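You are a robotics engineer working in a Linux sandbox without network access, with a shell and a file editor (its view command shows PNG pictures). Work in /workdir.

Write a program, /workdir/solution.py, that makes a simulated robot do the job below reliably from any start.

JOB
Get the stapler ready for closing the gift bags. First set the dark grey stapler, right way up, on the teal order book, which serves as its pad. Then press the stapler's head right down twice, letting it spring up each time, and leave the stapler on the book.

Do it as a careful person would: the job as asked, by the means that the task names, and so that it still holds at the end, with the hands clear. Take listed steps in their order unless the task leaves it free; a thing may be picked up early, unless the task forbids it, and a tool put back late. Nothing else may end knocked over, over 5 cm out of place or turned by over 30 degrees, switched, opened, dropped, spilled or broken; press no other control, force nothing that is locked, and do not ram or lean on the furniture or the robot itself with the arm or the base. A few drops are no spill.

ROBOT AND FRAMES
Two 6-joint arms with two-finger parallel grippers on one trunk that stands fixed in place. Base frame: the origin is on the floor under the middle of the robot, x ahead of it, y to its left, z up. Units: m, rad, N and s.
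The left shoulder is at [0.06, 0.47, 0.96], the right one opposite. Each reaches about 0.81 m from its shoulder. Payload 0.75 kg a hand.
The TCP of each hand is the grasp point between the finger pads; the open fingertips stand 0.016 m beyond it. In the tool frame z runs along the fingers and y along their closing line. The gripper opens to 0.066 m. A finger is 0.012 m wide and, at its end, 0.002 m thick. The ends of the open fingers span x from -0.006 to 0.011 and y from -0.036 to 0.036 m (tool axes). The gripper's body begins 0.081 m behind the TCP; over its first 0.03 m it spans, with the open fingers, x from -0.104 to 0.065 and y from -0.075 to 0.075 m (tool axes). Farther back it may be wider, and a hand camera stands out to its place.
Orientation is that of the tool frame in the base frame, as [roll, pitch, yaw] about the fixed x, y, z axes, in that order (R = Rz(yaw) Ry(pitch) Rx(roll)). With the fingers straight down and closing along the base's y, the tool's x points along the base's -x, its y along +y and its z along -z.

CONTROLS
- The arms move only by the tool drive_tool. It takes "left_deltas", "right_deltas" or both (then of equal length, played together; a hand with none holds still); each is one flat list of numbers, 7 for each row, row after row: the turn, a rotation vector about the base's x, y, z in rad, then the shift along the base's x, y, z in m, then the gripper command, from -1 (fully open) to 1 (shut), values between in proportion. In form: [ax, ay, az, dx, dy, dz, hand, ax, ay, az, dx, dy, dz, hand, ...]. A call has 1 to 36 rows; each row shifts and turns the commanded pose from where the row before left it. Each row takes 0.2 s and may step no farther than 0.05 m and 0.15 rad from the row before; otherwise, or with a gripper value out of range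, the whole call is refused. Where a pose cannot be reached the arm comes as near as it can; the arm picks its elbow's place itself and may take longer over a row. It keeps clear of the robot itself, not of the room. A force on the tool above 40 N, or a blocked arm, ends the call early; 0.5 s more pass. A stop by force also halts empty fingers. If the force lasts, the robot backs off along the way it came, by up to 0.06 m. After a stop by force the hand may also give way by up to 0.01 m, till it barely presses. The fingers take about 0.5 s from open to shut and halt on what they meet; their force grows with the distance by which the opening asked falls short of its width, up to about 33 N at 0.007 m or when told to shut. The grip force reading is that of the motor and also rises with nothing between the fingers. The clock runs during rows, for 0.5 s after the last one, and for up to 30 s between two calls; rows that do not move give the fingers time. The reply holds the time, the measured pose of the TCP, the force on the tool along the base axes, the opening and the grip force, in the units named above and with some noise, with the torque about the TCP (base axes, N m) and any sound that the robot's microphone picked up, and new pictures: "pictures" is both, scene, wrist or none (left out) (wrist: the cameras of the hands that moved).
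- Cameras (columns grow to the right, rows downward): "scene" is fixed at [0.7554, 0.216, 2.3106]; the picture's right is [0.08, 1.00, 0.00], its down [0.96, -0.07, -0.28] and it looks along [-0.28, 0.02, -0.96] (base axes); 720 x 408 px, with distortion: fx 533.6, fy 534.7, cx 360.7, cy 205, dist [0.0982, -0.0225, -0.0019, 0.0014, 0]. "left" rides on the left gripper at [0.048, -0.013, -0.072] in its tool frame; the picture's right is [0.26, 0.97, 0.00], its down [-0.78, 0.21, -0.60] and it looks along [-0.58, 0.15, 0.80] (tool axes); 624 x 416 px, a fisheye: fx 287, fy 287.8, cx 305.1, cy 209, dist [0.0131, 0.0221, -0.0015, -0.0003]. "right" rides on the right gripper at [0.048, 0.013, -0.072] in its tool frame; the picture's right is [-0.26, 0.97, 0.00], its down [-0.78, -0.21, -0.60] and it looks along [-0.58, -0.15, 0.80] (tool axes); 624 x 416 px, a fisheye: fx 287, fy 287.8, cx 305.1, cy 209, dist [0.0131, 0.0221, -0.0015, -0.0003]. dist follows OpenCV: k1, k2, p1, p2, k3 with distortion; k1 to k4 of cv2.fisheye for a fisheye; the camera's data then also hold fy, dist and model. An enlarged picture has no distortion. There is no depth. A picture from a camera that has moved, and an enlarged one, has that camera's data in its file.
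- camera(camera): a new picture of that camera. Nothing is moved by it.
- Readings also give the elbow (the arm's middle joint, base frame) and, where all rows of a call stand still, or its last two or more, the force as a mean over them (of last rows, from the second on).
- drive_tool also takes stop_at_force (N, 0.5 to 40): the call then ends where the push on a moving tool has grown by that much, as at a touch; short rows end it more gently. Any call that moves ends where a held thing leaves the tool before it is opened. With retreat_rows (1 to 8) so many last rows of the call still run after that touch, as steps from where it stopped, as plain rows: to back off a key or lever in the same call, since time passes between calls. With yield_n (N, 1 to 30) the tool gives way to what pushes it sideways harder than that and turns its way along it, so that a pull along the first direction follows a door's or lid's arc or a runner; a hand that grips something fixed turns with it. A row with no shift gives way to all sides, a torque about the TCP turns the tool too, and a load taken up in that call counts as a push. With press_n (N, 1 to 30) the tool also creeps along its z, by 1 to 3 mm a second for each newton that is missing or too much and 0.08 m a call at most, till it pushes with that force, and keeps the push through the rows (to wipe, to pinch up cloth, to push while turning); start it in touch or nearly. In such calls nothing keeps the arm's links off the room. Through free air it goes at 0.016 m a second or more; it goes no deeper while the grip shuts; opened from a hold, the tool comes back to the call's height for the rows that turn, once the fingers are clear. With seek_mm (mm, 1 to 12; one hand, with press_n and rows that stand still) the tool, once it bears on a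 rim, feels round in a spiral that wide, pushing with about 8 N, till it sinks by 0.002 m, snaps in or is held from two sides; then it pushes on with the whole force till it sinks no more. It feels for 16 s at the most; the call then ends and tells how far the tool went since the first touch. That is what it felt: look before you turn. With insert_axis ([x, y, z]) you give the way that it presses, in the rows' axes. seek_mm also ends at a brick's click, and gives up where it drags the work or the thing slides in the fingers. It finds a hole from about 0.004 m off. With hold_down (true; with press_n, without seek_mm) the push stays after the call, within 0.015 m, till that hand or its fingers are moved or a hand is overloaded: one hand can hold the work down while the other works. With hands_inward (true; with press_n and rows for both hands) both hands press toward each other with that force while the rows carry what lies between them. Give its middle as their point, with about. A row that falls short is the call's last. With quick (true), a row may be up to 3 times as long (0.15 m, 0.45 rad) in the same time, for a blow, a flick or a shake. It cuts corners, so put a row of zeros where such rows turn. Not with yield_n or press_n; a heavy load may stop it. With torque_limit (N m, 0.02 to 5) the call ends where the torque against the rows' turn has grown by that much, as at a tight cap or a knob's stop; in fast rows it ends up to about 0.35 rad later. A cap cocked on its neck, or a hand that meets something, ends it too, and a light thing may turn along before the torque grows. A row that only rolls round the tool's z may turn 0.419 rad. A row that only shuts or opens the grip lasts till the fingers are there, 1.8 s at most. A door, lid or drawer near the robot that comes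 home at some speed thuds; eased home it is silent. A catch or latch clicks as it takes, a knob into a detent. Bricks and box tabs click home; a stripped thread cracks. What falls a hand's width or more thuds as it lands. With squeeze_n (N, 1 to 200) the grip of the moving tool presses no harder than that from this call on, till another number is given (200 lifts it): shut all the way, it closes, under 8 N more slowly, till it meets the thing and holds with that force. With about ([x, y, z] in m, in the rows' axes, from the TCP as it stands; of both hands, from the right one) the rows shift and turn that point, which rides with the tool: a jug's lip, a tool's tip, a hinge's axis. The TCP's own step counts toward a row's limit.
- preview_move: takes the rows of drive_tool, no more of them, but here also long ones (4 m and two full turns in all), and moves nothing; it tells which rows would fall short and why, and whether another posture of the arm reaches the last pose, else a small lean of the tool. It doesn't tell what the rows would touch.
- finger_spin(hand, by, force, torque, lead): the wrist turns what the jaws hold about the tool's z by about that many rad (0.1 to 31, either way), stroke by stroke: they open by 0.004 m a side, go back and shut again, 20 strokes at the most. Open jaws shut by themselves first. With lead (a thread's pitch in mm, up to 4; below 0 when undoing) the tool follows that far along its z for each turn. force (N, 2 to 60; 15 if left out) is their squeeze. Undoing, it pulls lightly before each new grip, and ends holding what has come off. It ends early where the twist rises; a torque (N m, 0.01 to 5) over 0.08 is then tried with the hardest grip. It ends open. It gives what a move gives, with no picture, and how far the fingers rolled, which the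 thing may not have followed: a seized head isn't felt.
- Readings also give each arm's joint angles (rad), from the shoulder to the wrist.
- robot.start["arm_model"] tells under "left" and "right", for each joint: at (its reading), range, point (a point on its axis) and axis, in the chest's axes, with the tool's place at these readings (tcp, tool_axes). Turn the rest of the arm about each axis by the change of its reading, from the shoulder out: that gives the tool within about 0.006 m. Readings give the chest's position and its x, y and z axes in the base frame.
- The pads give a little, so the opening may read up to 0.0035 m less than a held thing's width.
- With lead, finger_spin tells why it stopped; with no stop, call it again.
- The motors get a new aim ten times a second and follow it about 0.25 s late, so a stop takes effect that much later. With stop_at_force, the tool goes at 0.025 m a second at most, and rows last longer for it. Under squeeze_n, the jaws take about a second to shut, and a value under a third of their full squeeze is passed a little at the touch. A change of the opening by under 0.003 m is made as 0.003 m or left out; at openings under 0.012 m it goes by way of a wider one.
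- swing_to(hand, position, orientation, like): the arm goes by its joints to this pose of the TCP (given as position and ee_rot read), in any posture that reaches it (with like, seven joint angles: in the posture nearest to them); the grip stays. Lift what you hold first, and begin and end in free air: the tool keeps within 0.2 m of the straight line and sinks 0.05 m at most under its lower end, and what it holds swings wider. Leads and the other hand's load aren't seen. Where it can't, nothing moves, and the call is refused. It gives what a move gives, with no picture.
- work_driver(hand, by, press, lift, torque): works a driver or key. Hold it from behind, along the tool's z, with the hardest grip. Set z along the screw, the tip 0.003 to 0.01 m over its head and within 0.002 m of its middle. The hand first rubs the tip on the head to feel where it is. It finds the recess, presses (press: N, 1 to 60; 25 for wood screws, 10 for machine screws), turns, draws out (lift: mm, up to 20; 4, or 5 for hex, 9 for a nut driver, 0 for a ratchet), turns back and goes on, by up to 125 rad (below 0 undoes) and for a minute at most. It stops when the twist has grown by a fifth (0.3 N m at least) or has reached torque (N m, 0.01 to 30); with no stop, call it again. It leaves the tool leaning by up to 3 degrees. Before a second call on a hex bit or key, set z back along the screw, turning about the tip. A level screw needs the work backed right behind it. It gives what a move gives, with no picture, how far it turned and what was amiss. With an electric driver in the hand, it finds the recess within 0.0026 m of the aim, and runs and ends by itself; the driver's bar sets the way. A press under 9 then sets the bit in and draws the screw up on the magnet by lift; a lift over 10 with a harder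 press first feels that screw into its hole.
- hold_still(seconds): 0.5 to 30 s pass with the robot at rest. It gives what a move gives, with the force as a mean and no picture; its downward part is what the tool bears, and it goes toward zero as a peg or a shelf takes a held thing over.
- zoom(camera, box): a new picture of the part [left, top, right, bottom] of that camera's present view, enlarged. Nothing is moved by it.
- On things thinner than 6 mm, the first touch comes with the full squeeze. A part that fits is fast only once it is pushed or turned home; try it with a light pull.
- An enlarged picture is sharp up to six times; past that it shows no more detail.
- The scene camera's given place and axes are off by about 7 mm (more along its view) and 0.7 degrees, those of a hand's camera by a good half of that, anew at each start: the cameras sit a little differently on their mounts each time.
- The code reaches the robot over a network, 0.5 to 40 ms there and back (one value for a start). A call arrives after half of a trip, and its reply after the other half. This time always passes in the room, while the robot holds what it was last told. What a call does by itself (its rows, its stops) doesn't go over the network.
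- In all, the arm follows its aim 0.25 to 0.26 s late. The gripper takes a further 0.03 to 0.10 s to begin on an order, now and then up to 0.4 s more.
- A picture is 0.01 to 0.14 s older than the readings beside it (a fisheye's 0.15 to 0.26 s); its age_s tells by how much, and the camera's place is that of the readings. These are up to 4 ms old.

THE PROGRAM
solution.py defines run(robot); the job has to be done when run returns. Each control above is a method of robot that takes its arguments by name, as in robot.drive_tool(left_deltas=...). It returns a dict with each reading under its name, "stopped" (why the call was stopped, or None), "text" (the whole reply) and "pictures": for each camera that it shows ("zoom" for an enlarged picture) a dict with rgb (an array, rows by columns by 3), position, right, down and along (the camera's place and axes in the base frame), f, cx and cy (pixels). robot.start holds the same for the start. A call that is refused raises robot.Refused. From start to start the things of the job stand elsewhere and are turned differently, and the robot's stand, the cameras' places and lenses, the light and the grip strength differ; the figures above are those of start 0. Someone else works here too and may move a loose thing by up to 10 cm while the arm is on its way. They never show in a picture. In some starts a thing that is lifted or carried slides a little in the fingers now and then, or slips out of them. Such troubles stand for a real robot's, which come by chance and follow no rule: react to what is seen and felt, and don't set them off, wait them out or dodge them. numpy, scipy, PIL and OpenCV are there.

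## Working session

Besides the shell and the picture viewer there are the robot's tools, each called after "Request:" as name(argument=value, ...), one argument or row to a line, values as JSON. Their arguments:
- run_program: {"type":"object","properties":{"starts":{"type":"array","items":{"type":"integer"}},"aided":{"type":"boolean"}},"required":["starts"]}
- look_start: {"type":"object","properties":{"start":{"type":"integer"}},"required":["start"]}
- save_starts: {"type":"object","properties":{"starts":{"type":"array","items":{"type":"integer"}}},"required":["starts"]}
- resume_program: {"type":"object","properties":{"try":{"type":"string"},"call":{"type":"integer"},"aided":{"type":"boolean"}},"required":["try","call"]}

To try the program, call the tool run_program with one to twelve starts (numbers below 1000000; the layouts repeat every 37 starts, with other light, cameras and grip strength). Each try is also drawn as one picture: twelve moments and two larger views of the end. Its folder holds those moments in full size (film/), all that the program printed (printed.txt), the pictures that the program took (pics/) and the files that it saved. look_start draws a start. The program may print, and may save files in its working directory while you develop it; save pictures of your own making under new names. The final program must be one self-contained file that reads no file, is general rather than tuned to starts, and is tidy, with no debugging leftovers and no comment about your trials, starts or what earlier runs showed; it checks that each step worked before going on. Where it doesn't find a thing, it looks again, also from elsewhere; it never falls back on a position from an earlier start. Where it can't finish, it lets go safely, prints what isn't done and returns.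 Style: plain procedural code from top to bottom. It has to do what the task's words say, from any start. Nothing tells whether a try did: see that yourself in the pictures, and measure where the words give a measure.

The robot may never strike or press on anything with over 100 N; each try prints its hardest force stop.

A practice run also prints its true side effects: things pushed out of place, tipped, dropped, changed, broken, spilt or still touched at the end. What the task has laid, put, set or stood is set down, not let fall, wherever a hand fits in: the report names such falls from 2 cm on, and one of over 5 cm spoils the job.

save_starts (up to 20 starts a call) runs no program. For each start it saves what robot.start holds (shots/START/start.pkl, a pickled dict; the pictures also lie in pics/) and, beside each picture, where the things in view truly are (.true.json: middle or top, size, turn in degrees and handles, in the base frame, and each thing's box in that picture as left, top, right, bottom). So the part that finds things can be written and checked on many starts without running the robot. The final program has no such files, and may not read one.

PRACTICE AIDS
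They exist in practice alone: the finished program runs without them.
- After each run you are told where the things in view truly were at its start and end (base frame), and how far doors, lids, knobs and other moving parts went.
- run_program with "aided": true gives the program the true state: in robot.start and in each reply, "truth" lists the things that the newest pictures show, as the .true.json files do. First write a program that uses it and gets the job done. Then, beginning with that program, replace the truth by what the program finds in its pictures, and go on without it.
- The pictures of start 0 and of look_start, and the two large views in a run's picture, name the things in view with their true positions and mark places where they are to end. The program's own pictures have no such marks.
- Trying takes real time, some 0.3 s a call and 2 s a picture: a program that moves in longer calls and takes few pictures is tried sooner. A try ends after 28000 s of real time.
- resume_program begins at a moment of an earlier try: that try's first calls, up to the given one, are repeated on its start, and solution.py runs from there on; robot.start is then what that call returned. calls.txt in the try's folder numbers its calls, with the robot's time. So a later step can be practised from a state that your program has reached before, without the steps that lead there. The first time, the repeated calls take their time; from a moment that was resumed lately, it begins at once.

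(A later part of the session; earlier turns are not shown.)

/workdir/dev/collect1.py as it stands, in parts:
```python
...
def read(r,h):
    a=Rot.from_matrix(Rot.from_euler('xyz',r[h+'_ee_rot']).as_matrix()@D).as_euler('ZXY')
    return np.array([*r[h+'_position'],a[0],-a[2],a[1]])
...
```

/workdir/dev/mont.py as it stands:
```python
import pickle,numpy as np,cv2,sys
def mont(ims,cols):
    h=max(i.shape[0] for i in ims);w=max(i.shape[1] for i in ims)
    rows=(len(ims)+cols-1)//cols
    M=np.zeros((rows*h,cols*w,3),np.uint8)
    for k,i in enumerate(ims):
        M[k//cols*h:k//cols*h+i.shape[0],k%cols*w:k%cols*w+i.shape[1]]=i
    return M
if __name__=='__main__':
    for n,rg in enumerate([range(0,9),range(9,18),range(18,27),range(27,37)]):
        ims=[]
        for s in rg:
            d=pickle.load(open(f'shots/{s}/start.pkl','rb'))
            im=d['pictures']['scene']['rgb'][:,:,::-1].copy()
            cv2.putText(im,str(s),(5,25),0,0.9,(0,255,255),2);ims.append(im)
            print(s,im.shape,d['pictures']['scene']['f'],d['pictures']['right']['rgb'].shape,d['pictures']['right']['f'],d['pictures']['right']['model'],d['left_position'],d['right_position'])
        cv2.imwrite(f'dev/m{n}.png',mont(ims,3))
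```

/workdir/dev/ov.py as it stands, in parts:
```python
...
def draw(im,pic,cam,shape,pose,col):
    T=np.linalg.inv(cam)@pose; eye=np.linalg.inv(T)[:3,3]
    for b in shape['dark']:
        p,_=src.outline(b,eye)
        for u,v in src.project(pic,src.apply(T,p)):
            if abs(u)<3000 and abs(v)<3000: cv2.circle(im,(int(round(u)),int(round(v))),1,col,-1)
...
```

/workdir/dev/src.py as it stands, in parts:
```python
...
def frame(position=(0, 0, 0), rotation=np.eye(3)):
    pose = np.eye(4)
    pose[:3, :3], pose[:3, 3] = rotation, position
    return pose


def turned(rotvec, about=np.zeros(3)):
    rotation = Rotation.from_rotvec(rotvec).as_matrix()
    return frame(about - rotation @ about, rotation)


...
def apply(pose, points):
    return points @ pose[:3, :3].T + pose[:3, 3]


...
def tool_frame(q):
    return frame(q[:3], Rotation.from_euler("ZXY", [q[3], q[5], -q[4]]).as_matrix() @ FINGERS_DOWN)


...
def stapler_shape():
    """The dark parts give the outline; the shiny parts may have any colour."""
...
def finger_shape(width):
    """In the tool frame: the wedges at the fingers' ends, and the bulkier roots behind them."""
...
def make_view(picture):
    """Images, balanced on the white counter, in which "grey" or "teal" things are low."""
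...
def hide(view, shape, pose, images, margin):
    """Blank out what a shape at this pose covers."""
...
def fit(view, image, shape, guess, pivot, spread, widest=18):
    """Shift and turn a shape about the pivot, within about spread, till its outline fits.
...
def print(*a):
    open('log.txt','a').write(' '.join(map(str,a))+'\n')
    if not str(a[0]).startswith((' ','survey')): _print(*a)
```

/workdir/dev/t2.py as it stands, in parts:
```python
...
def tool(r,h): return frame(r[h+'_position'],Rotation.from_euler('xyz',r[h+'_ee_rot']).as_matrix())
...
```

View /workdir/dev/v.png

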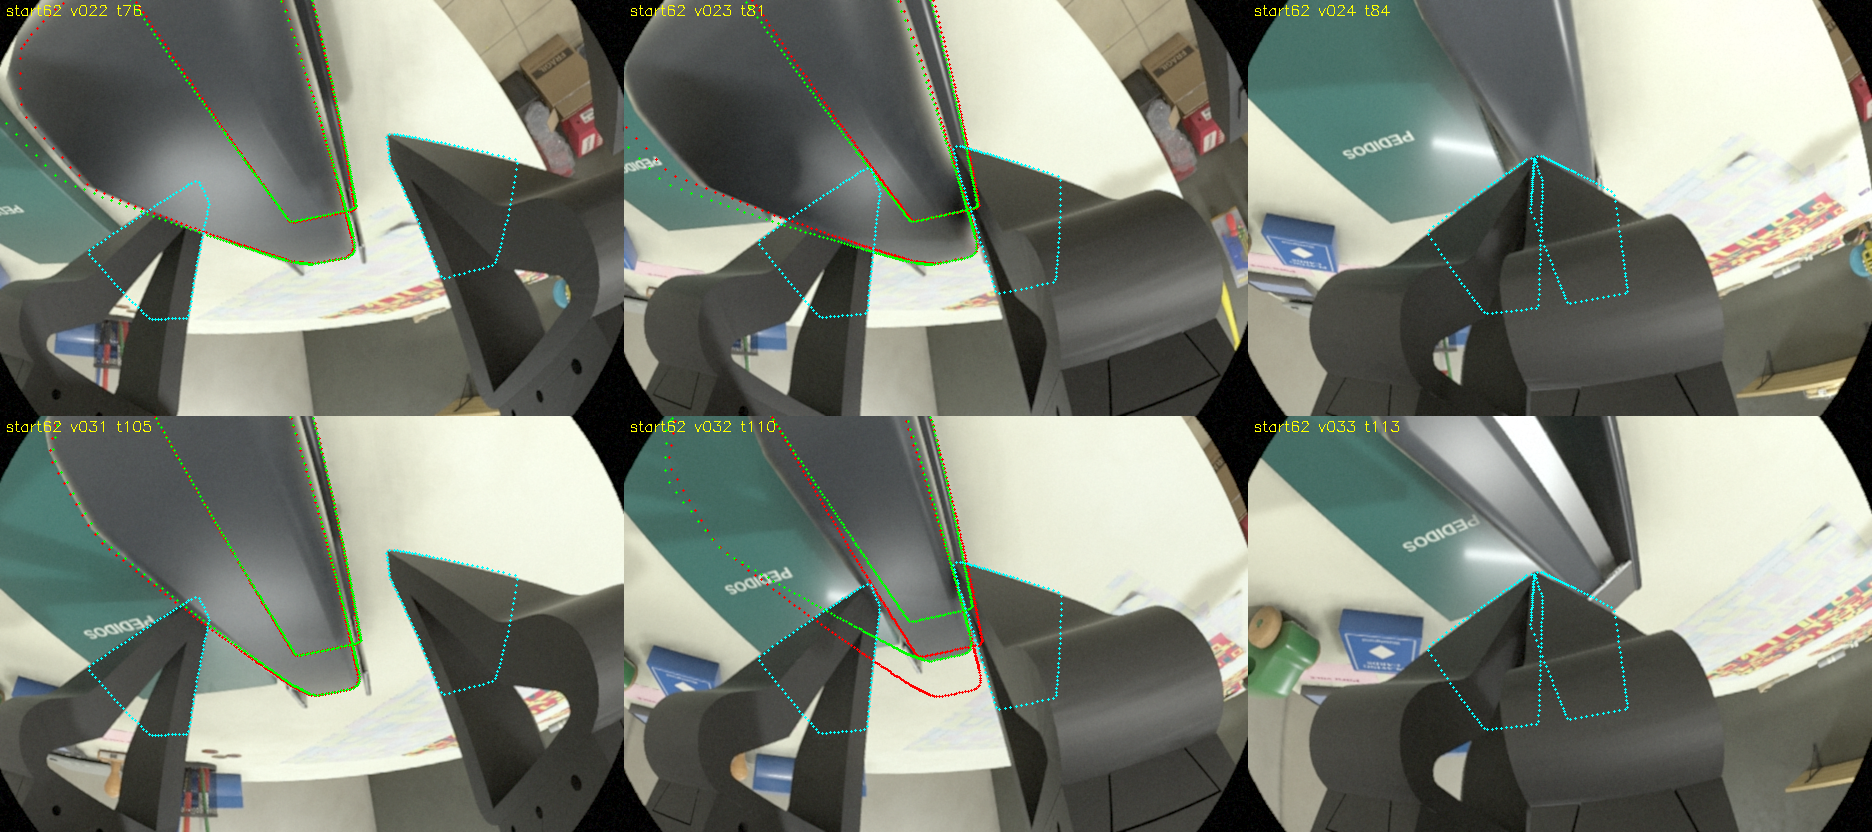

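```bash
cd /workdir && ls runs | sed 's/_start.*//' | sort | uniq -c | tr '\n' ' '; echo; python3 - <<'E'
import glob,re,numpy as np
n=0
for f in sorted(glob.glob('runs/0*/log.txt')):
    L=open(f).read().split('\n')
    for i,l in enumerate(L):
        m=re.match(r'\s+v(\d+) held\s+(.*?) sh (\S+) n (\d+)\s+(.*)',l)
        if m:
            n+=1
            v=[float(x) for x in m.group(2).split()]
            if np.linalg.norm(v[:3])>4.5 or np.linalg.norm(v[3:])>6 or float(m.group(3))<0.75: print(f[5:-8],l.strip()[:125])
        if l.startswith('  slipped'): print(f[5:-8],'      ',l.strip()[:100])
print(n)
E
```

```text
      1 003       1 004       1 005      10 006       1 007       6 008       1 009       1 010       4 011       8 012       3 013       2 014       6 015       3 016       1 017      10 018       3 019      12 020 
007_start33 v008 held         0.8  -4.0   6.6  -3.3  -9.9   0.5 sh 0.91 n 82  ([0.389, 0.157, 0.96], 51.0, 16, 0.922) -0.0 ([0.402, -0.00
007_start33 v009 held        -0.7   0.7  -3.6  -4.1  -3.7  -2.6 sh 0.99 n 115  ([0.407, -0.012, 0.951], 81.0, 3, 0.929) -0.0 ([0.402, -0.
007_start33 v032 held        -1.4   0.0  -0.9  -0.2   0.5  -0.9 sh 0.72 n 72  ([0.407, -0.038, 0.963], 76.0, 0, 0.945) -0.0 ([0.402, -0.0
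007_start33 v033 held        -1.9   3.4  -9.9  -0.1   1.0  -3.1 sh 0.40 n 35  ([0.405, -0.013, 0.949], 85.0, 1, 0.93) -0.0 ([0.402, -0.00
008_start1 v014 held        -1.6  -0.2   3.1  -0.8  -0.3  -0.0 sh 0.58 n 66  ([0.52, 0.038, 0.967], 123.0, 0, 0.949) -0.0 ([0.497, -0.09
008_start1 v015 held        -2.9   0.1   0.1   1.2   2.5   0.0 sh 0.55 n 63  ([0.493, -0.09, 0.966], 68.0, 3, 0.945) -0.0 ([0.497, -0.09
008_start21 v015 held        -0.3  -0.3   1.7  -1.7   0.8  -0.7 sh 0.43 n 39  ([0.537, -0.037, 0.967], -163.0, 0, 0.949) -0.0 ([0.419, -0
008_start21 v016 held        -0.6  -0.8   0.5  -0.7   2.9  -2.0 sh 0.43 n 41  ([0.425, -0.185, 0.981], 160.0, 3, 0.961) -0.0 ([0.419, -0.
008_start33 v008 held         4.5   0.3   5.2   1.0  -8.6   0.5 sh 0.91 n 82  ([0.389, 0.159, 0.971], 54.0, 11, 0.939) -0.0 ([0.402, -0.0
008_start34 v008 held         2.9  -1.1   6.9   0.3  -0.0   0.5 sh 0.97 n 70  ([0.352, 0.163, 0.97], -58.0, 0, 0.953) -0.0 ([0.384, 0.004
008_start6 v017 held        -3.7  -3.0   9.6  -5.1  -4.6  -1.2 sh 0.30 n 48  ([0.534, 0.065, 0.976], 141.0, 0, 0.958) -0.0 ([0.49, -0.13
008_start6 v018 held        -4.8   1.8  11.0  -1.3  -6.3   2.0 sh 0.42 n 67  ([0.493, -0.138, 0.975], -175.0, 4, 0.952) -0.0 ([0.489, -0
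011_start12 v008 held         0.6   0.0  -0.3   0.0  -1.1  -0.6 sh 0.70 n 70  ([0.619, 0.208, 0.966], 94.0, 0, 0.948) -0.0 ([0.402, -0.02
011_start26 v009 held         0.6   0.5   0.7   0.3  -0.7   0.7 sh 0.74 n 50  ([0.406, 0.017, 0.965], -178.0, 3, 0.944) -0.0 ([0.501, -0.
011_start26 v019 held         0.1   0.5   0.8  -0.4   1.4  -0.6 sh 0.74 n 51  ([0.501, -0.061, 0.972], 145.0, 1, 0.954) -0.0 ([0.501, -0.
011_start9 v020 held        -3.1  -0.5   5.8  -1.2   4.8  -0.7 sh 0.56 n 38  ([0.519, -0.066, 0.975], -80.0, 1, 0.956) -0.0 ([0.513, -0.
012_start43 v036 held         1.4  -0.1  -0.6   0.8  -0.0  -0.0 sh 0.50 n 89  ([0.539, 0.071, 0.965], 140.0, 0, 0.947) -0.0 ([0.49, -0.13
012_start43 v037 held         1.2   1.7   0.6   2.9  -0.7   1.6 sh 0.47 n 79  ([0.489, -0.137, 0.971], -176.0, 2, 0.951) -0.0 ([0.49, -0.
012_start54 v009 held         1.4   0.5  -5.1  -0.3  -1.4  -0.0 sh 1.00 n 64  ([0.441, -0.021, 0.971], -150.0, 1, 0.952) -0.0 ([0.441, -0
012_start58 v008 held        -1.1  -1.2  -0.8   1.8  -1.0  -0.3 sh 0.54 n 84  ([0.569, 0.023, 0.967], -155.0, 0, 0.949) -0.0 ([0.419, -0.
012_start58 v009 held        -1.1  -1.2  -0.7   1.4  -0.9  -0.3 sh 0.53 n 83  ([0.344, -0.053, 0.973], -180.0, 1, 0.955) -0.0 ([0.419, -0
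012_start68 v008 held         9.1   1.6   7.9   2.1  -5.5   2.2 sh 0.53 n 66  ([0.433, 0.115, 0.968], -39.0, 0, 0.95) -0.0 ([0.519, -0.08
012_start69 v008 held         0.2   0.2  -0.9   0.2  -1.2   0.1 sh 0.65 n 67  ([0.534, -0.039, 0.964], 36.0, 1, 0.945) -0.0 ([0.39, -0.27
014_start40 v015 held        -0.5   0.9  -4.0  -2.9  -4.4  -2.9 sh 0.75 n 93  ([0.348, -0.069, 0.977], 77.0, 9, 0.952) -0.0 ([0.373, -0.0
015_start41 v009 held         2.0  -0.5  -5.4  -2.0   3.2   1.5 sh 0.78 n 76  ([0.378, 0.005, 0.947], -88.0, 0, 0.929) -0.0 ([0.375, 0.00
015_start45        slipped ([0.44, 0.214, 0.937], -171.0, 0, 0.92) -0.0 ([0.458, 0.043], 85.0) 0.0
015_start45 v017 held         3.3   4.6  -9.2  -3.4   0.0  -0.7 sh 0.52 n 52  ([0.463, 0.048, 0.947], -95.0, 1, 0.929) -0.0 ([0.458, 0.04
015_start47 v020 held        -4.1   2.0  10.1   2.6   2.9  -0.4 sh 0.41 n 45  ([0.477, -0.064, 0.946], -27.0, 0, 0.929) -0.0 ([0.478, -0.
015_start60 v008 held        -2.3  -1.2   1.6  -3.2   6.6  -4.4 sh 0.42 n 41  ([0.449, -0.008, 0.964], 85.0, 0, 0.946) -0.0 ([0.352, -0.1
015_start60 v009 held         4.3   6.1  -3.8   5.7   4.1   0.1 sh 0.44 n 38  ([0.352, -0.13, 0.946], 111.0, 0, 0.929) -0.0 ([0.352, -0.1
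015_start64 v009 held         1.7  -1.5  -5.9   2.7   1.4  -1.0 sh 0.69 n 89  ([0.41, -0.199, 0.947], 89.0, 1, 0.929) -0.0 ([0.419, -0.20
015_start72 v014 held         0.4  -6.4  -5.1   0.4   0.3  -0.3 sh 0.42 n 32  ([0.411, -0.076, 0.947], 20.0, 0, 0.929) -0.0 ([0.415, -0.0
016_start58 v009 held         0.9   0.2  -2.5   0.7  -1.1   0.3 sh 0.73 n 84  ([0.378, 0.025, 0.968], -179.0, 1, 0.949) -0.0 ([0.419, -0.
016_start69 v008 held         1.1   0.0  -0.6  -0.1  -1.7   0.1 sh 0.63 n 67  ([0.535, -0.042, 0.968], 35.0, 0, 0.95) -0.0 ([0.39, -0.271
016_start69 v009 held         1.3   0.3  -0.1   0.5   0.1   0.2 sh 0.53 n 57  ([0.372, -0.106, 0.97], 44.0, 0, 0.952) -0.0 ([0.39, -0.271
017_start72 v009 held        -0.6  -2.3  -8.2  -0.4   2.1   2.0 sh 1.00 n 79  ([0.413, -0.08, 0.954], 19.0, 2, 0.934) -0.0 ([0.415, -0.08
018_start37        slipped ([0.444, 0.077, 0.937], -24.0, 0, 0.92) -0.0 ([0.414, -0.122], -67.0) 0.0
018_start38 v008 held         0.8   0.5   6.1   0.0  -1.6  -1.7 sh 0.27 n 28  ([0.446, 0.09, 0.97], 116.0, 3, 0.949) -0.0 ([0.497, -0.095
018_start38 v009 held        -0.3   0.4  -3.3   0.2   0.8  -1.1 sh 0.70 n 57  ([0.5, -0.096, 0.966], 68.0, 1, 0.947) -0.0 ([0.497, -0.095
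018_start46 v020 held         3.4   1.7  -8.4   0.3  -3.7  -0.2 sh 0.77 n 66  ([0.402, 0.069, 0.973], -15.0, 1, 0.954) -0.0 ([0.513, -0.0
018_start48        slipped ([0.373, 0.047, 0.937], 3.0, 0, 0.92) -0.0 ([0.473, -0.044], -24.0) 0.0
018_start48        slipped ([0.374, 0.047, 0.937], 4.0, 0, 0.92) -0.0 ([0.473, -0.044], -24.0) 0.0
018_start49 v009 held         0.6   0.1   0.5   0.8  -0.3  -0.2 sh 0.69 n 69  ([0.62, 0.207, 0.966], 94.0, 0, 0.948) -0.0 ([0.402, -0.029
018_start51 v014 held         0.1   1.9  -0.1   1.0  -0.1  -1.1 sh 0.60 n 25  ([0.411, 0.102, 0.937], 105.0, 0, 0.92) -0.0 ([0.412, -0.13
018_start51        slipped ([0.411, 0.102, 0.937], 105.0, 0, 0.92) -0.0 ([0.412, -0.135], -151.0) 0.0
018_start51 v036 held        -1.6   0.5   2.4  -1.1  -0.0  -1.4 sh 0.52 n 47  ([0.406, -0.134, 0.979], -149.0, 4, 0.957) -0.0 ([0.412, -0
018_start56 v009 held        -5.0   2.4   1.0  -1.0   7.1   0.5 sh 0.26 n 9  ([0.342, 0.122, 0.972], 150.0, 1, 0.953) -0.0 ([0.381, -0.01
020_start62        slipped ([0.416, -0.001, 0.937], -51.0, 0, 0.92) -0.0 ([0.458, -0.066], -57.0) 0.0
020_start62 v032 held         7.7   0.4  -7.8   0.2  -9.1  -0.7 sh 0.81 n 65  ([0.417, -0.002, 0.945], -52.0, 1, 0.927) -0.0 ([0.459, -0.
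020_start62        slipped ([0.453, -0.055, 0.945], -51.0, 60, 0.92) -0.0 ([0.483, -0.102], -55.0) 0.0
020_start63 v038 held         0.8   1.6  -5.1   1.1   0.1   0.1 sh 0.97 n 58  ([0.412, 0.038, 0.964], -178.0, 3, 0.942) -0.0 ([0.501, -0.
020_start65 v015 held         0.5  -1.5   1.4   0.1  -1.0  -0.4 sh 0.59 n 17  ([0.354, 0.03, 0.971], 151.0, 5, 0.949) -0.0 ([0.355, -0.18
020_start65        slipped ([0.351, -0.083, 0.946], 162.0, 6, 0.92) -0.0 ([0.355, -0.184], -5.0) 0.0
020_start65        slipped ([0.355, -0.08, 0.946], 160.0, 6, 0.92) -0.0 ([0.355, -0.184], -5.0) 0.0
020_start67 v010 held        -2.9   0.1  -2.4  -1.3   5.5   0.6 sh 0.64 n 43  ([0.362, -0.006, 0.96], 179.0, 12, 0.927) -0.0 ([0.424, -0.
020_start67 v020 held        -3.3  -1.3  -4.6   0.2   4.4   0.0 sh 0.42 n 52  ([0.431, -0.16, 0.947], 134.0, 0, 0.929) -0.0 ([0.424, -0.1
020_start70 v030 held        -6.7   0.2  -1.4  -2.8  -4.2   0.2 sh 0.70 n 98  ([0.378, -0.003, 0.969], 85.0, 0, 0.951) -0.0 ([0.402, -0.0
020_start70 v031 held        -3.0   0.1  -0.9  -3.2  -3.6  -0.0 sh 0.66 n 91  ([0.404, -0.006, 0.969], 85.0, 0, 0.952) -0.0 ([0.402, -0.0
020_start71 v009 held        -1.4  -0.4   1.0  -1.8  -4.8   0.1 sh 0.47 n 46  ([0.349, 0.033, 0.973], -111.0, 13, 0.951) -0.0 ([0.384, 0.
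206
```

```bash
cd /workdir && nproc && cat > dev/bench4.py <<'E'
import sys,glob,pickle,numpy as np,time
sys.path.insert(0,'dev')
import src
from multiprocessing import Pool
def one(f):
    d=pickle.load(open(f,'rb'))
    H=[x for x in d.get('fits',[]) if x[0]=='held']
    if not H or not d['truth']: return
    T=[t for t in d['truth'] if t['name']=='dark grey stapler']
    if not T: return
    T=T[0]; guess=H[0][1]; tool=src.tool_frame(d['where'])
    view=src.make_view(d['picture']); view['camera']=d['camera']
    w=d['reply'][d['tag']+'_grip_width']
    src.hide(view,src.finger_shape(w),tool,('grey','teal'),4)
    out=[]
    for drop in (0,0.007,0.014,0.021):
      for pitch in (0,-0.17,0.17):
        g=src.frame((0,0,-drop))@src.turned(pitch*guess[:3,1],tool[:3,3])@guess
        r=src.fit(view,'grey',src.stapler_shape(),g,tool[:3,3],np.array([0.003,0.003,0.004,0.06,0.06,0.06]),24)
        out.append((drop,pitch,r))
    return f,guess,T,out,w
if __name__=='__main__':
    F=sorted(f for p in ('011','012','014','015','016','017','018','019','020') for f in glob.glob('runs/%s*/v*.pkl'%p))
    with Pool(4) as p: R=[r for r in p.map(one,F,4) if r]
    pickle.dump([(f,g,T,[(a,b,tuple(r)) for a,b,r in o],w) for f,g,T,o,w in R],open('dev/bench4.pkl','wb'))
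E
time python3 dev/bench4.py && python3 - <<'E'
import sys,pickle,numpy as np
sys.path.insert(0,'/workdir/dev')
import src
R=pickle.load(open('/workdir/dev/bench4.pkl','rb'))
print(len(R))
for f,g,T,o,w in R:
    c=lambda p:src.apply(p,np.array([0,0,0.0175]))
    tilt=lambda p:np.degrees(np.arccos(p[2,2]))
    b=min(o,key=lambda x:x[2][3]); z=o[0]
    dz=1e3*(c(g)[2]-T['centre'][2]); e0=1e3*(c(z[2][0])[2]-T['centre'][2]); e1=1e3*(c(b[2][0])[2]-T['centre'][2])
    if abs(dz)>7 or abs(e1)>7 or b[2][1]<0.75 or abs(e0-e1)>3 or abs(tilt(b[2][0])-T['tilt'])>5:
        print(f[5:-4],'w%.1f'%(1e3*w),'guess err %.0f | plain err %.0f sh %.2f m %.2f | best(%d,%.1f) err %.0f sh %.2f n %d m %.2f tilt %.0f/%d'%(dz,e0,z[2][1],z[2][3],1e3*b[0],b[1],e1,b[2][1],b[2][2],b[2][3],tilt(b[2][0]),T['tilt']))
E
```

```text
2
178
011_start12/v008 w28.2 guess err -0 | plain err -1 sh 0.70 m 1.16 | best(7,0.0) err -1 sh 0.70 n 74 m 1.12 tilt 2/0
011_start26/v019 w28.2 guess err -2 | plain err -2 sh 0.73 m 1.46 | best(0,0.2) err 0 sh 0.68 n 43 m 1.32 tilt 5/1
011_start9/v020 w28.2 guess err -1 | plain err 2 sh 0.74 m 1.17 | best(0,-0.2) err -2 sh 0.81 n 26 m 0.72 tilt 8/1
012_start43/v036 w35.3 guess err -0 | plain err -1 sh 0.47 m 1.74 | best(0,0.0) err -1 sh 0.47 n 84 m 1.74 tilt 1/0
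012_start43/v037 w35.3 guess err 1 | plain err 2 sh 0.60 m 1.56 | best(0,0.0) err 2 sh 0.60 n 108 m 1.56 tilt 1/2
012_start58/v009 w28.1 guess err -1 | plain err -3 sh 0.57 m 1.55 | best(0,0.2) err 8 sh 0.88 n 115 m 0.77 tilt 8/1
012_start68/v008 w28.2 guess err -0 | plain err -0 sh 0.63 m 1.25 | best(0,0.0) err -0 sh 0.63 n 84 m 1.25 tilt 1/0
012_start69/v008 w28.1 guess err 0 | plain err -1 sh 0.58 m 1.57 | best(0,0.2) err 1 sh 0.61 n 67 m 1.52 tilt 4/1
012_start69/v009 w28.1 guess err -1 | plain err -1 sh 0.57 m 1.44 | best(7,0.0) err -1 sh 0.58 n 61 m 1.44 tilt 1/0
014_start40/v015 w28.5 guess err -8 | plain err -5 sh 0.94 m 0.73 | best(0,0.0) err -5 sh 0.94 n 100 m 0.73 tilt 9/9
015_start41/v009 w28.1 guess err 24 | plain err 19 sh 0.74 m 1.26 | best(21,0.0) err -2 sh 0.99 n 113 m 0.36 tilt 2/0
015_start45/v017 w28.2 guess err 25 | plain err 14 sh 0.60 m 1.54 | best(21,0.0) err 0 sh 0.95 n 123 m 0.42 tilt 3/1
015_start47/v020 w28.3 guess err 29 | plain err 28 sh 0.46 m 1.70 | best(21,0.0) err 2 sh 0.97 n 120 m 0.52 tilt 2/0
015_start60/v008 w28.1 guess err 1 | plain err 0 sh 0.56 m 1.60 | best(14,0.2) err -6 sh 0.65 n 98 m 1.45 tilt 6/0
015_start60/v009 w28.1 guess err 28 | plain err 27 sh 0.49 m 1.92 | best(21,0.2) err 7 sh 0.48 n 48 m 1.74 tilt 8/0
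015_start64/v009 w28.9 guess err 25 | plain err 19 sh 0.67 m 1.40 | best(21,0.0) err 7 sh 0.90 n 126 m 0.61 tilt 5/1
015_start72/v014 w28.1 guess err 24 | plain err 19 sh 0.41 m 1.96 | best(21,0.0) err 3 sh 0.99 n 105 m 0.20 tilt 1/0
016_start69/v008 w28.1 guess err -0 | plain err -1 sh 0.55 m 1.60 | best(0,0.2) err 2 sh 0.61 n 70 m 1.48 tilt 6/0
016_start69/v009 w28.1 guess err 0 | plain err 0 sh 0.49 m 1.86 | best(0,0.2) err 0 sh 0.51 n 54 m 1.85 tilt 3/0
017_start72/v009 w28.1 guess err 14 | plain err 5 sh 0.99 m 0.28 | best(14,0.0) err 2 sh 0.99 n 107 m 0.22 tilt 2/2
018_start37/v030 w28.9 guess err -8 | plain err -8 sh 0.96 m 0.36 | best(0,0.0) err -8 sh 0.96 n 77 m 0.36 tilt 1/7
018_start38/v008 w28.5 guess err -1 | plain err -0 sh 0.34 m 2.09 | best(0,0.0) err -0 sh 0.34 n 29 m 2.09 tilt 2/3
018_start38/v009 w28.5 guess err 6 | plain err 3 sh 0.62 m 1.46 | best(0,0.2) err 5 sh 0.67 n 56 m 1.37 tilt 3/1
018_start46/v020 w28.5 guess err -0 | plain err -9 sh 0.72 m 1.17 | best(21,0.2) err -24 sh 0.98 n 119 m 0.39 tilt 10/1
018_start46/v021 w28.5 guess err -10 | plain err -9 sh 0.89 m 0.55 | best(21,0.2) err -24 sh 0.96 n 117 m 0.43 tilt 15/7
018_start49/v009 w28.4 guess err 0 | plain err 1 sh 0.71 m 1.11 | best(0,0.0) err 1 sh 0.71 n 77 m 1.11 tilt 1/0
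018_start51/v014 w0.0 guess err 29 | plain err 29 sh 0.58 m 1.32 | best(21,0.0) err 5 sh 0.98 n 56 m 0.21 tilt 3/0
018_start51/v036 w28.1 guess err -6 | plain err -3 sh 0.53 m 1.77 | best(0,0.2) err -4 sh 0.60 n 50 m 1.40 tilt 4/4
018_start56/v009 w28.3 guess err -1 | plain err -2 sh 0.63 m 1.19 | best(7,-0.2) err -10 sh 0.73 n 55 m 0.91 tilt 11/1
020_start37/v043 w28.5 guess err -5 | plain err -4 sh 0.93 m 0.50 | best(0,0.0) err -4 sh 0.93 n 75 m 0.50 tilt 0/6
020_start53/v008 w27.0 guess err 0 | plain err -0 sh 0.99 m 0.45 | best(0,-0.2) err 3 sh 0.97 n 35 m 0.39 tilt 3/0
020_start53/v009 w27.0 guess err -8 | plain err -8 sh 0.97 m 0.30 | best(0,0.0) err -8 sh 0.97 n 74 m 0.30 tilt 0/6
020_start62/v032 w28.3 guess err 22 | plain err 14 sh 0.81 m 0.85 | best(21,0.0) err 0 sh 0.93 n 100 m 0.44 tilt 1/1
020_start63/v009 w28.4 guess err 0 | plain err -2 sh 0.75 m 1.32 | best(0,-0.2) err 2 sh 0.97 n 37 m 0.44 tilt 4/1
020_start63/v010 w28.4 guess err 4 | plain err 1 sh 0.96 m 0.32 | best(0,0.0) err 1 sh 0.96 n 71 m 0.32 tilt 2/9
020_start65/v015 w27.0 guess err 2 | plain err 3 sh 0.59 m 1.41 | best(0,0.0) err 3 sh 0.59 n 17 m 1.41 tilt 1/5
020_start65/v042 w28.3 guess err -9 | plain err -8 sh 0.99 m 0.19 | best(0,0.0) err -8 sh 0.99 n 134 m 0.19 tilt 0/6
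020_start65/v043 w28.3 guess err -6 | plain err -9 sh 0.99 m 0.24 | best(0,0.0) err -9 sh 0.99 n 132 m 0.24 tilt 1/5
020_start67/v010 w27.2 guess err 11 | plain err 8 sh 0.64 m 1.28 | best(0,-0.2) err 7 sh 0.97 n 89 m 0.48 tilt 6/12
020_start67/v020 w28.2 guess err 28 | plain err 23 sh 0.42 m 1.94 | best(21,0.0) err 1 sh 0.99 n 149 m 0.33 tilt 2/0
020_start70/v009 w28.1 guess err 4 | plain err 2 sh 0.96 m 0.50 | best(0,0.2) err 7 sh 0.95 n 71 m 0.49 tilt 7/2
020_start70/v030 w28.1 guess err 0 | plain err -2 sh 0.70 m 1.39 | best(0,0.0) err -2 sh 0.70 n 98 m 1.39 tilt 5/0
020_start70/v031 w28.1 guess err 1 | plain err -0 sh 0.66 m 1.41 | best(0,0.0) err -0 sh 0.66 n 91 m 1.41 tilt 5/0
020_start71/v009 w28.3 guess err -3 | plain err -2 sh 0.47 m 1.82 | best(7,-0.2) err -3 sh 0.57 n 64 m 1.63 tilt 11/13
020_start72/v014 w28.1 guess err 7 | plain err 4 sh 0.99 m 0.33 | best(0,0.0) err 4 sh 0.99 n 98 m 0.33 tilt 1/4
real	1m17.689s
user	2m32.423s
sys	0m1.115s
```

```bash
cd /workdir && cat > dev/hv.py <<'E'
import sys,pickle,numpy as np,cv2
sys.path.insert(0,'dev')
import src
from ov import draw
from mont import mont
R={r[0][5:-4]:r for r in pickle.load(open('dev/bench4.pkl','rb'))}
ims=[]
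for k in sys.argv[1:]:
    f,g,T,o,w=R[k]; d=pickle.load(open(f,'rb')); pic=d['picture']
    im=(255*(pic['rgb'][:,:,::-1]/255.)**0.7).astype(np.uint8).copy()
    b=min(o,key=lambda x:x[2][3])
    draw(im,pic,d['camera'],src.stapler_shape(),g,(0,0,255)); draw(im,pic,d['camera'],src.stapler_shape(),b[2][0],(0,255,0))
    cv2.putText(im,k,(5,15),0,0.5,(0,255,255),1); ims.append(im)
    print(k,' '.join('%d:%.2f/%.2f/%d'%(1e3*a,r[1],r[3],r[2]) for a,p,r in o if p==0))
cv2.imwrite('dev/v.png',mont(ims,3))
E
python3 dev/hv.py 018_start46/v020 016_start69/v008 020_start70/v030 020_start71/v009 018_start38/v008 015_start60/v009 018_start51/v036 020_start65/v015 012_start58/v009
```

```text
018_start46/v020 0:0.72/1.17/47 7:0.79/0.94/77 14:0.76/1.29/71 21:0.97/0.51/70
016_start69/v008 0:0.55/1.60/58 7:0.57/1.65/60 14:0.55/1.72/58 21:0.53/1.83/55
020_start70/v030 0:0.70/1.39/98 7:0.59/1.66/71 14:0.45/2.12/53 21:0.36/2.18/43
020_start71/v009 0:0.47/1.82/46 7:0.49/1.78/51 14:0.27/2.25/30 21:0.31/2.15/37
018_start38/v008 0:0.34/2.09/29 7:0.31/2.17/25 14:0.32/2.21/26 21:0.31/2.16/33
015_start60/v009 0:0.49/1.92/50 7:0.37/2.28/34 14:0.36/2.27/31 21:0.35/2.24/50
018_start51/v036 0:0.53/1.77/48 7:0.64/1.65/62 14:0.49/1.97/48 21:0.49/2.03/48
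020_start65/v015 0:0.59/1.41/17 7:0.58/1.44/19 14:0.44/2.01/28 21:0.31/2.23/27
012_start58/v009 0:0.57/1.55/98 7:0.66/1.12/98 14:0.48/1.64/62 21:0.42/1.81/60
```

View /workdir/dev/v.png

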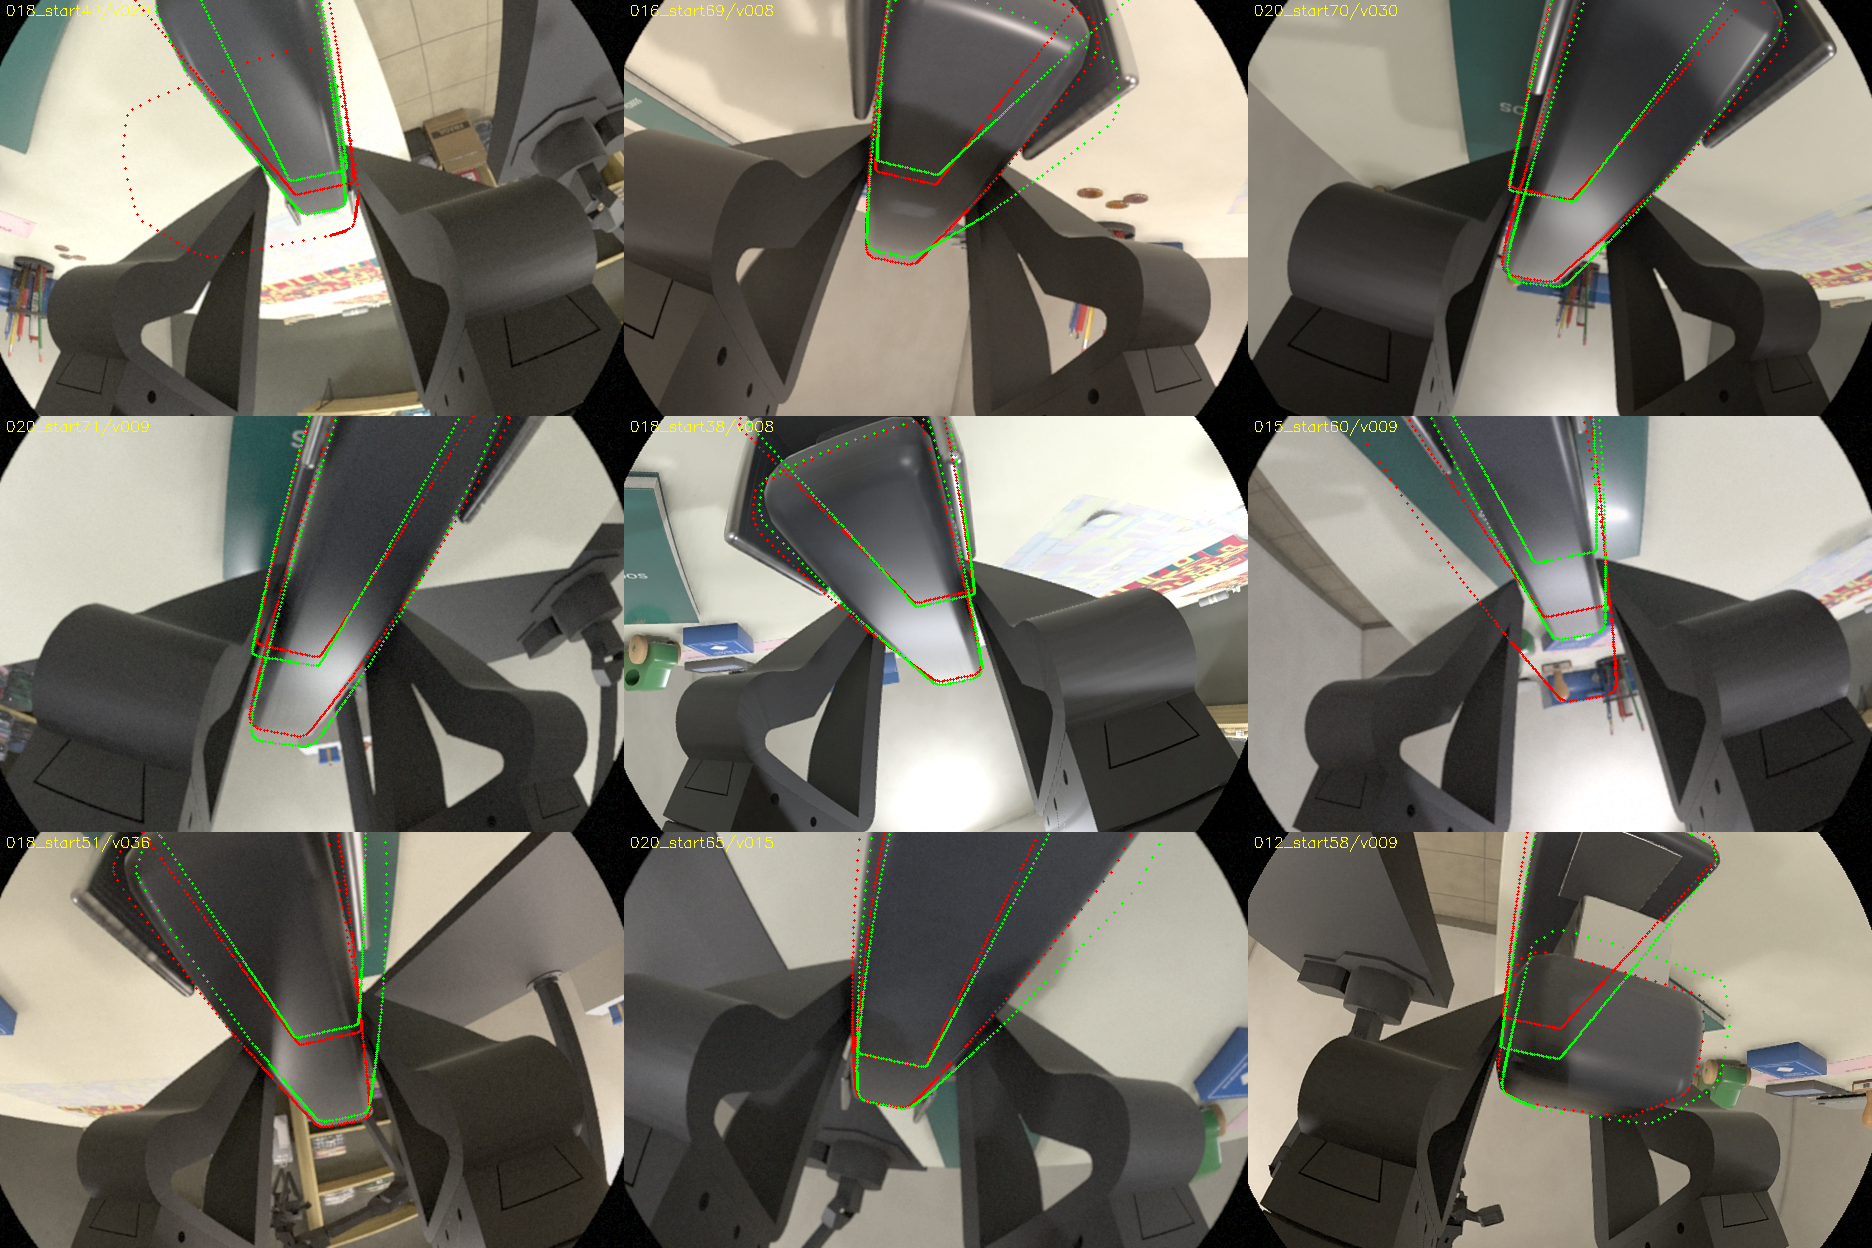

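```bash
cd /workdir && python3 - <<'E'
import sys,pickle,numpy as np
sys.path.insert(0,'/workdir/dev')
import src
R=pickle.load(open('/workdir/dev/bench4.pkl','rb'))
H=src.stapler_shape()['dark'][1]
rows=[]
for f,g,T,o,w in R:
    d=pickle.load(open(f,'rb'))
    eye=src.apply(np.linalg.inv(g),d['camera'][:3,3]); dist=(H['planes'][:,:3]@eye+H['planes'][:,3]).max()
    rows.append((dist,f[5:-4],np.degrees(d['where'][4]),eye*1e3,o[0][2][1],o[0][2][2]))
for r in sorted(rows,key=lambda r:r[0])[:40:2]: print('%.0f %s lean %.0f eye %s sh %.2f n %d'%(1e3*r[0],r[1],r[2],r[3].round(),r[4],r[5]))
E
grep -v "lower\|push\|scene" runs/020_start37/log.txt | cut -c1-150 | sed -n 1,70p
```

```text
14 018_start48/v042 lean 36 eye [ 74. -11.  65.] sh 0.98 n 64
16 018_start48/v041 lean 35 eye [ 73. -12.  66.] sh 0.98 n 64
16 020_start63/v037 lean 35 eye [75.  9. 66.] sh 0.97 n 61
17 019_start46/v019 lean 35 eye [ 78. -14.  65.] sh 0.98 n 40
17 020_start67/v009 lean 27 eye [75. 18. 65.] sh 0.99 n 69
18 018_start57/v019 lean 35 eye [ 76. -20.  65.] sh 0.99 n 76
18 012_start54/v009 lean 36 eye [83. 10. 63.] sh 0.98 n 63
18 011_start9/v019 lean 34 eye [ 80. -14.  64.] sh 0.99 n 84
19 012_start68/v020 lean 29 eye [ 78. -11.  68.] sh 0.99 n 67
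19 018_start56/v009 lean 31 eye [78. 16. 68.] sh 0.63 n 52
20 012_start68/v019 lean 27 eye [ 78. -12.  70.] sh 0.98 n 44
20 018_start46/v034 lean 28 eye [ 77. -13.  70.] sh 0.96 n 44
22 020_start37/v042 lean 32 eye [ 81. -16.  68.] sh 0.89 n 75
24 018_start37/v030 lean 28 eye [ 79. -18.  72.] sh 0.96 n 77
25 020_start59/v009 lean 36 eye [86. 16. 67.] sh 0.96 n 88
25 018_start50/v023 lean 34 eye [ 85. -16.  69.] sh 0.99 n 67
25 020_start59/v008 lean 35 eye [86. 17. 68.] sh 0.96 n 85
26 018_start46/v020 lean 39 eye [ 95. -12.  60.] sh 0.72 n 47
26 012_start66/v009 lean 17 eye [66. 19. 77.] sh 0.97 n 64
26 015_start47/v019 lean 27 eye [ 86. -14.  70.] sh 0.95 n 87
survey margin -189.3 ([0.5, 0.118, 0.937], -32.0, 0, 0.92) -0.0 ([0.414, -0.122], -67.0) 6.2
  plan direct 3.15 ('right', (3.141592653589793, np.float64(0.8203047484373349), 0.04)) 5980
  plan relay 1.93 ('left', (0, np.float64(0.3490658503988659), 0)) [0.3925     0.0375     0.92       4.45058959]
  v004 first       11.2  -5.0   7.6   1.2  -2.1  -1.7 sh 0.95 n 247 o 0.37 
  v005 again        2.8   0.4  -0.5  -1.2   0.7   0.1 sh 0.98 n 224  
  v006 again       -0.7  -0.4   1.1  -0.0  -0.1  -0.1 sh 0.96 n 202  
  v007 again       -2.4  -0.2   0.4   0.7  -0.9  -0.0 sh 0.96 n 192  
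  grasp err [-0.9 -2.7 -0.9  0.  -2.3  0.7] [-122.   19.    2.] 0.583
  v008 held        -2.8   0.7  -0.6   0.2  -0.8   0.1 sh 0.89 n 118  ([0.494, 0.121, 0.97], -31.0, 1, 0.952) -0.0 ([0.414, -0.122], -67.0)
  v009 held        -0.4   0.9  -1.3   2.6  -0.8   0.3 sh 0.98 n 135  ([0.384, 0.031, 0.968], -15.0, 3, 0.948) -0.0 ([0.414, -0.122], -67.0)
  placed ([0.385, 0.029, 0.938], -15.0, 0, 0.92) -0.0 ([0.414, -0.122], -67.0) 0.0285
survey margin -168.8 ([0.383, 0.032, 0.937], -16.0, 0, 0.92) -0.0 ([0.414, -0.122], -67.0) 50.4
  plan direct 0.19 ('right', (3.141592653589793, np.float64(0.4886921905584123), 0)) 5960
  plan relay 1.02 ('left', (0, np.float64(0.3490658503988659), 0)) [0.3925     0.0375     0.92       4.45058959]
  v014 first       -9.3  12.5   9.3   5.1  12.2   1.2 sh 0.81 n 175 o 0.07 
  v015 again      -13.9   2.5  -7.5  -2.4   0.6  -0.3 sh 0.89 n 171  
The stapler could not be taken where it had been seen; looking again.
survey margin -168.8 ([0.383, 0.032, 0.937], -16.0, 0, 0.92) -0.0 ([0.414, -0.122], -67.0) 66.3
  plan direct 0.35 ('right', (3.141592653589793, np.float64(0.6108652381980153), 0)) 5960
  plan relay 1.02 ('left', (0, np.float64(0.3490658503988659), 0)) [0.3925     0.0375     0.92       4.45058959]
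  v019 first      -26.4  -7.2   9.6  -0.1  -5.9  -0.8 sh 0.86 n 177 o 0.19 
The stapler could not be taken where it had been seen; looking again.
survey margin -168.8 ([0.383, 0.032, 0.937], -16.0, 0, 0.92) -0.0 ([0.414, -0.122], -67.0) 77.1
  plan direct 0.36 ('right', (3.141592653589793, np.float64(0.3490658503988659), 0)) 5958
  plan relay 1.02 ('left', (0, np.float64(0.3490658503988659), 0)) [0.3925     0.0375     0.92       4.45058959]
  v023 first       -0.5 -14.9   8.9  -0.7   1.5   0.4 sh 0.99 n 95 o 0.86 
The stapler could not be taken where it had been seen; looking again.
survey margin -168.8 ([0.383, 0.032, 0.937], -16.0, 0, 0.92) -0.0 ([0.414, -0.122], -67.0) 87.5
  plan direct 0.59 ('right', (3.141592653589793, np.float64(0.4886921905584123), 0)) 5956
  plan relay 1.02 ('left', (0, np.float64(0.3490658503988659), 0)) [0.3925     0.05       0.92       4.45058959]
  v027 first      -17.9 -11.4  10.5   0.5  -6.9   0.1 sh 0.84 n 157 o -0.00 
  v028 again        6.5  -1.1  -7.8   1.5   1.5   0.1 sh 0.73 n 107  
  v029 again       15.7   3.0  -6.7  -0.6   0.5  -1.1 sh 0.74 n 95  
The stapler could not be taken where it had been seen; looking again.
survey margin -168.7 ([0.383, 0.032, 0.937], -16.0, 0, 0.92) -0.0 ([0.414, -0.122], -67.0) 105.9
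  plan direct 0.71 ('right', (3.141592653589793, np.float64(0.6108652381980153), 0.012)) 5952
  plan relay 1.02 ('left', (0, np.float64(0.3490658503988659), 0)) [0.3925     0.05       0.92       4.45058959]
  v033 first      -27.5   8.1  23.4   0.5  16.8  -0.2 sh 0.81 n 148 o 0.03 
The stapler could not be taken where it had been seen; looking again.
survey margin -168.7 ([0.383, 0.032, 0.937], -16.0, 0, 0.92) -0.0 ([0.414, -0.122], -67.0) 116.5
  plan direct 0.75 ('right', (3.141592653589793, np.float64(0.6108652381980153), 0)) 5956
  plan relay 1.02 ('left', (0, np.float64(0.3490658503988659), 0)) [0.3925     0.0375     0.92       4.45058959]
  v037 first      -25.9  -6.6  10.6  -0.0  -6.1  -0.9 sh 0.88 n 182 o 0.16 
  v038 again        7.2  -2.6 -10.1   1.2   0.9  -0.2 sh 0.70 n 104  
  v039 again       -1.8   4.0  -6.2   1.5   4.1   0.7 sh 0.62 n 99  
  v040 again        6.0   6.3  -8.9   0.1  -0.7   0.3 sh 0.78 n 104  
  v041 again       -1.9   0.1  -0.2   0.2   2.3   0.6 sh 0.81 n 94  
  grasp err [-0.3  0.9  1.6 -0.6 -2.2  0.1] [74. 33.  0.] 0.557
  v042 held         0.6  -1.1   0.7  -1.8  -0.5   0.7 sh 0.89 n 75  ([0.383, 0.032, 0.966], -15.0, 0, 0.948) -0.0 ([0.414, -0.122], -67.0)
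  v043 held         0.7   0.0   1.0  -0.6  -0.5  -0.4 sh 0.93 n 75  ([0.397, -0.1, 0.977], -67.0, 6, 0.952) -0.0 ([0.414, -0.122], -67.0)
  placed ([0.398, -0.096, 0.947], -67.0, 2, 0.929) 0.1 ([0.414, -0.122], -67.0) 0.0285
survey margin 5.7 ([0.396, -0.098, 0.946], -68.0, 0, 0.929) -0.0 ([0.414, -0.122], -67.0) 162.9
  v048 first       13.6 -12.0  -3.9   3.6  -0.8   0.6 sh 0.86 n 176 o 0.28 
  v049 again        3.8   5.8   2.1  -7.2  -2.8  -0.4 sh 0.94 n 216  
  v049 book -2     -4.5  -8.2  -7.0   3.4   0.6  -0.5 sh 0.99 n 208  
  press pose right [22.  5.  4.] 0.5034702235390595
  pressed sunk 13.2 give 0.01 went True touch 19.4
  v050 again       -2.1  -1.5   0.4  -1.8   0.5   0.3 sh 0.98 n 200  
  v050 book 3       1.1  -2.7  -0.0   0.5  -2.3  -0.4 sh 0.99 n 209  
  press pose right [22.  5.  2.] 0.5002572342062342
  pressed sunk 14.1 give 0.02 went True touch 17.5
  v051 again       -1.6  -0.5   0.7  -0.3   0.6   0.1 sh 0.99 n 199  
  v051 book 2       0.2  -4.7   2.5  -0.2  -2.1  -0.9 sh 0.99 n 204  
survey margin 5.9 ([0.396, -0.098, 0.946], -67.0, 0, 0.929) -0.0 ([0.414, -0.122], -67.0) 215.1
Done: the stapler stands on the book and its head was pressed twice.
```

```bash
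cd /workdir && python3 dev/ov.py 3 020_start37 14 15 19 23 27 28 33 37 48
```

```text
(no output)
```

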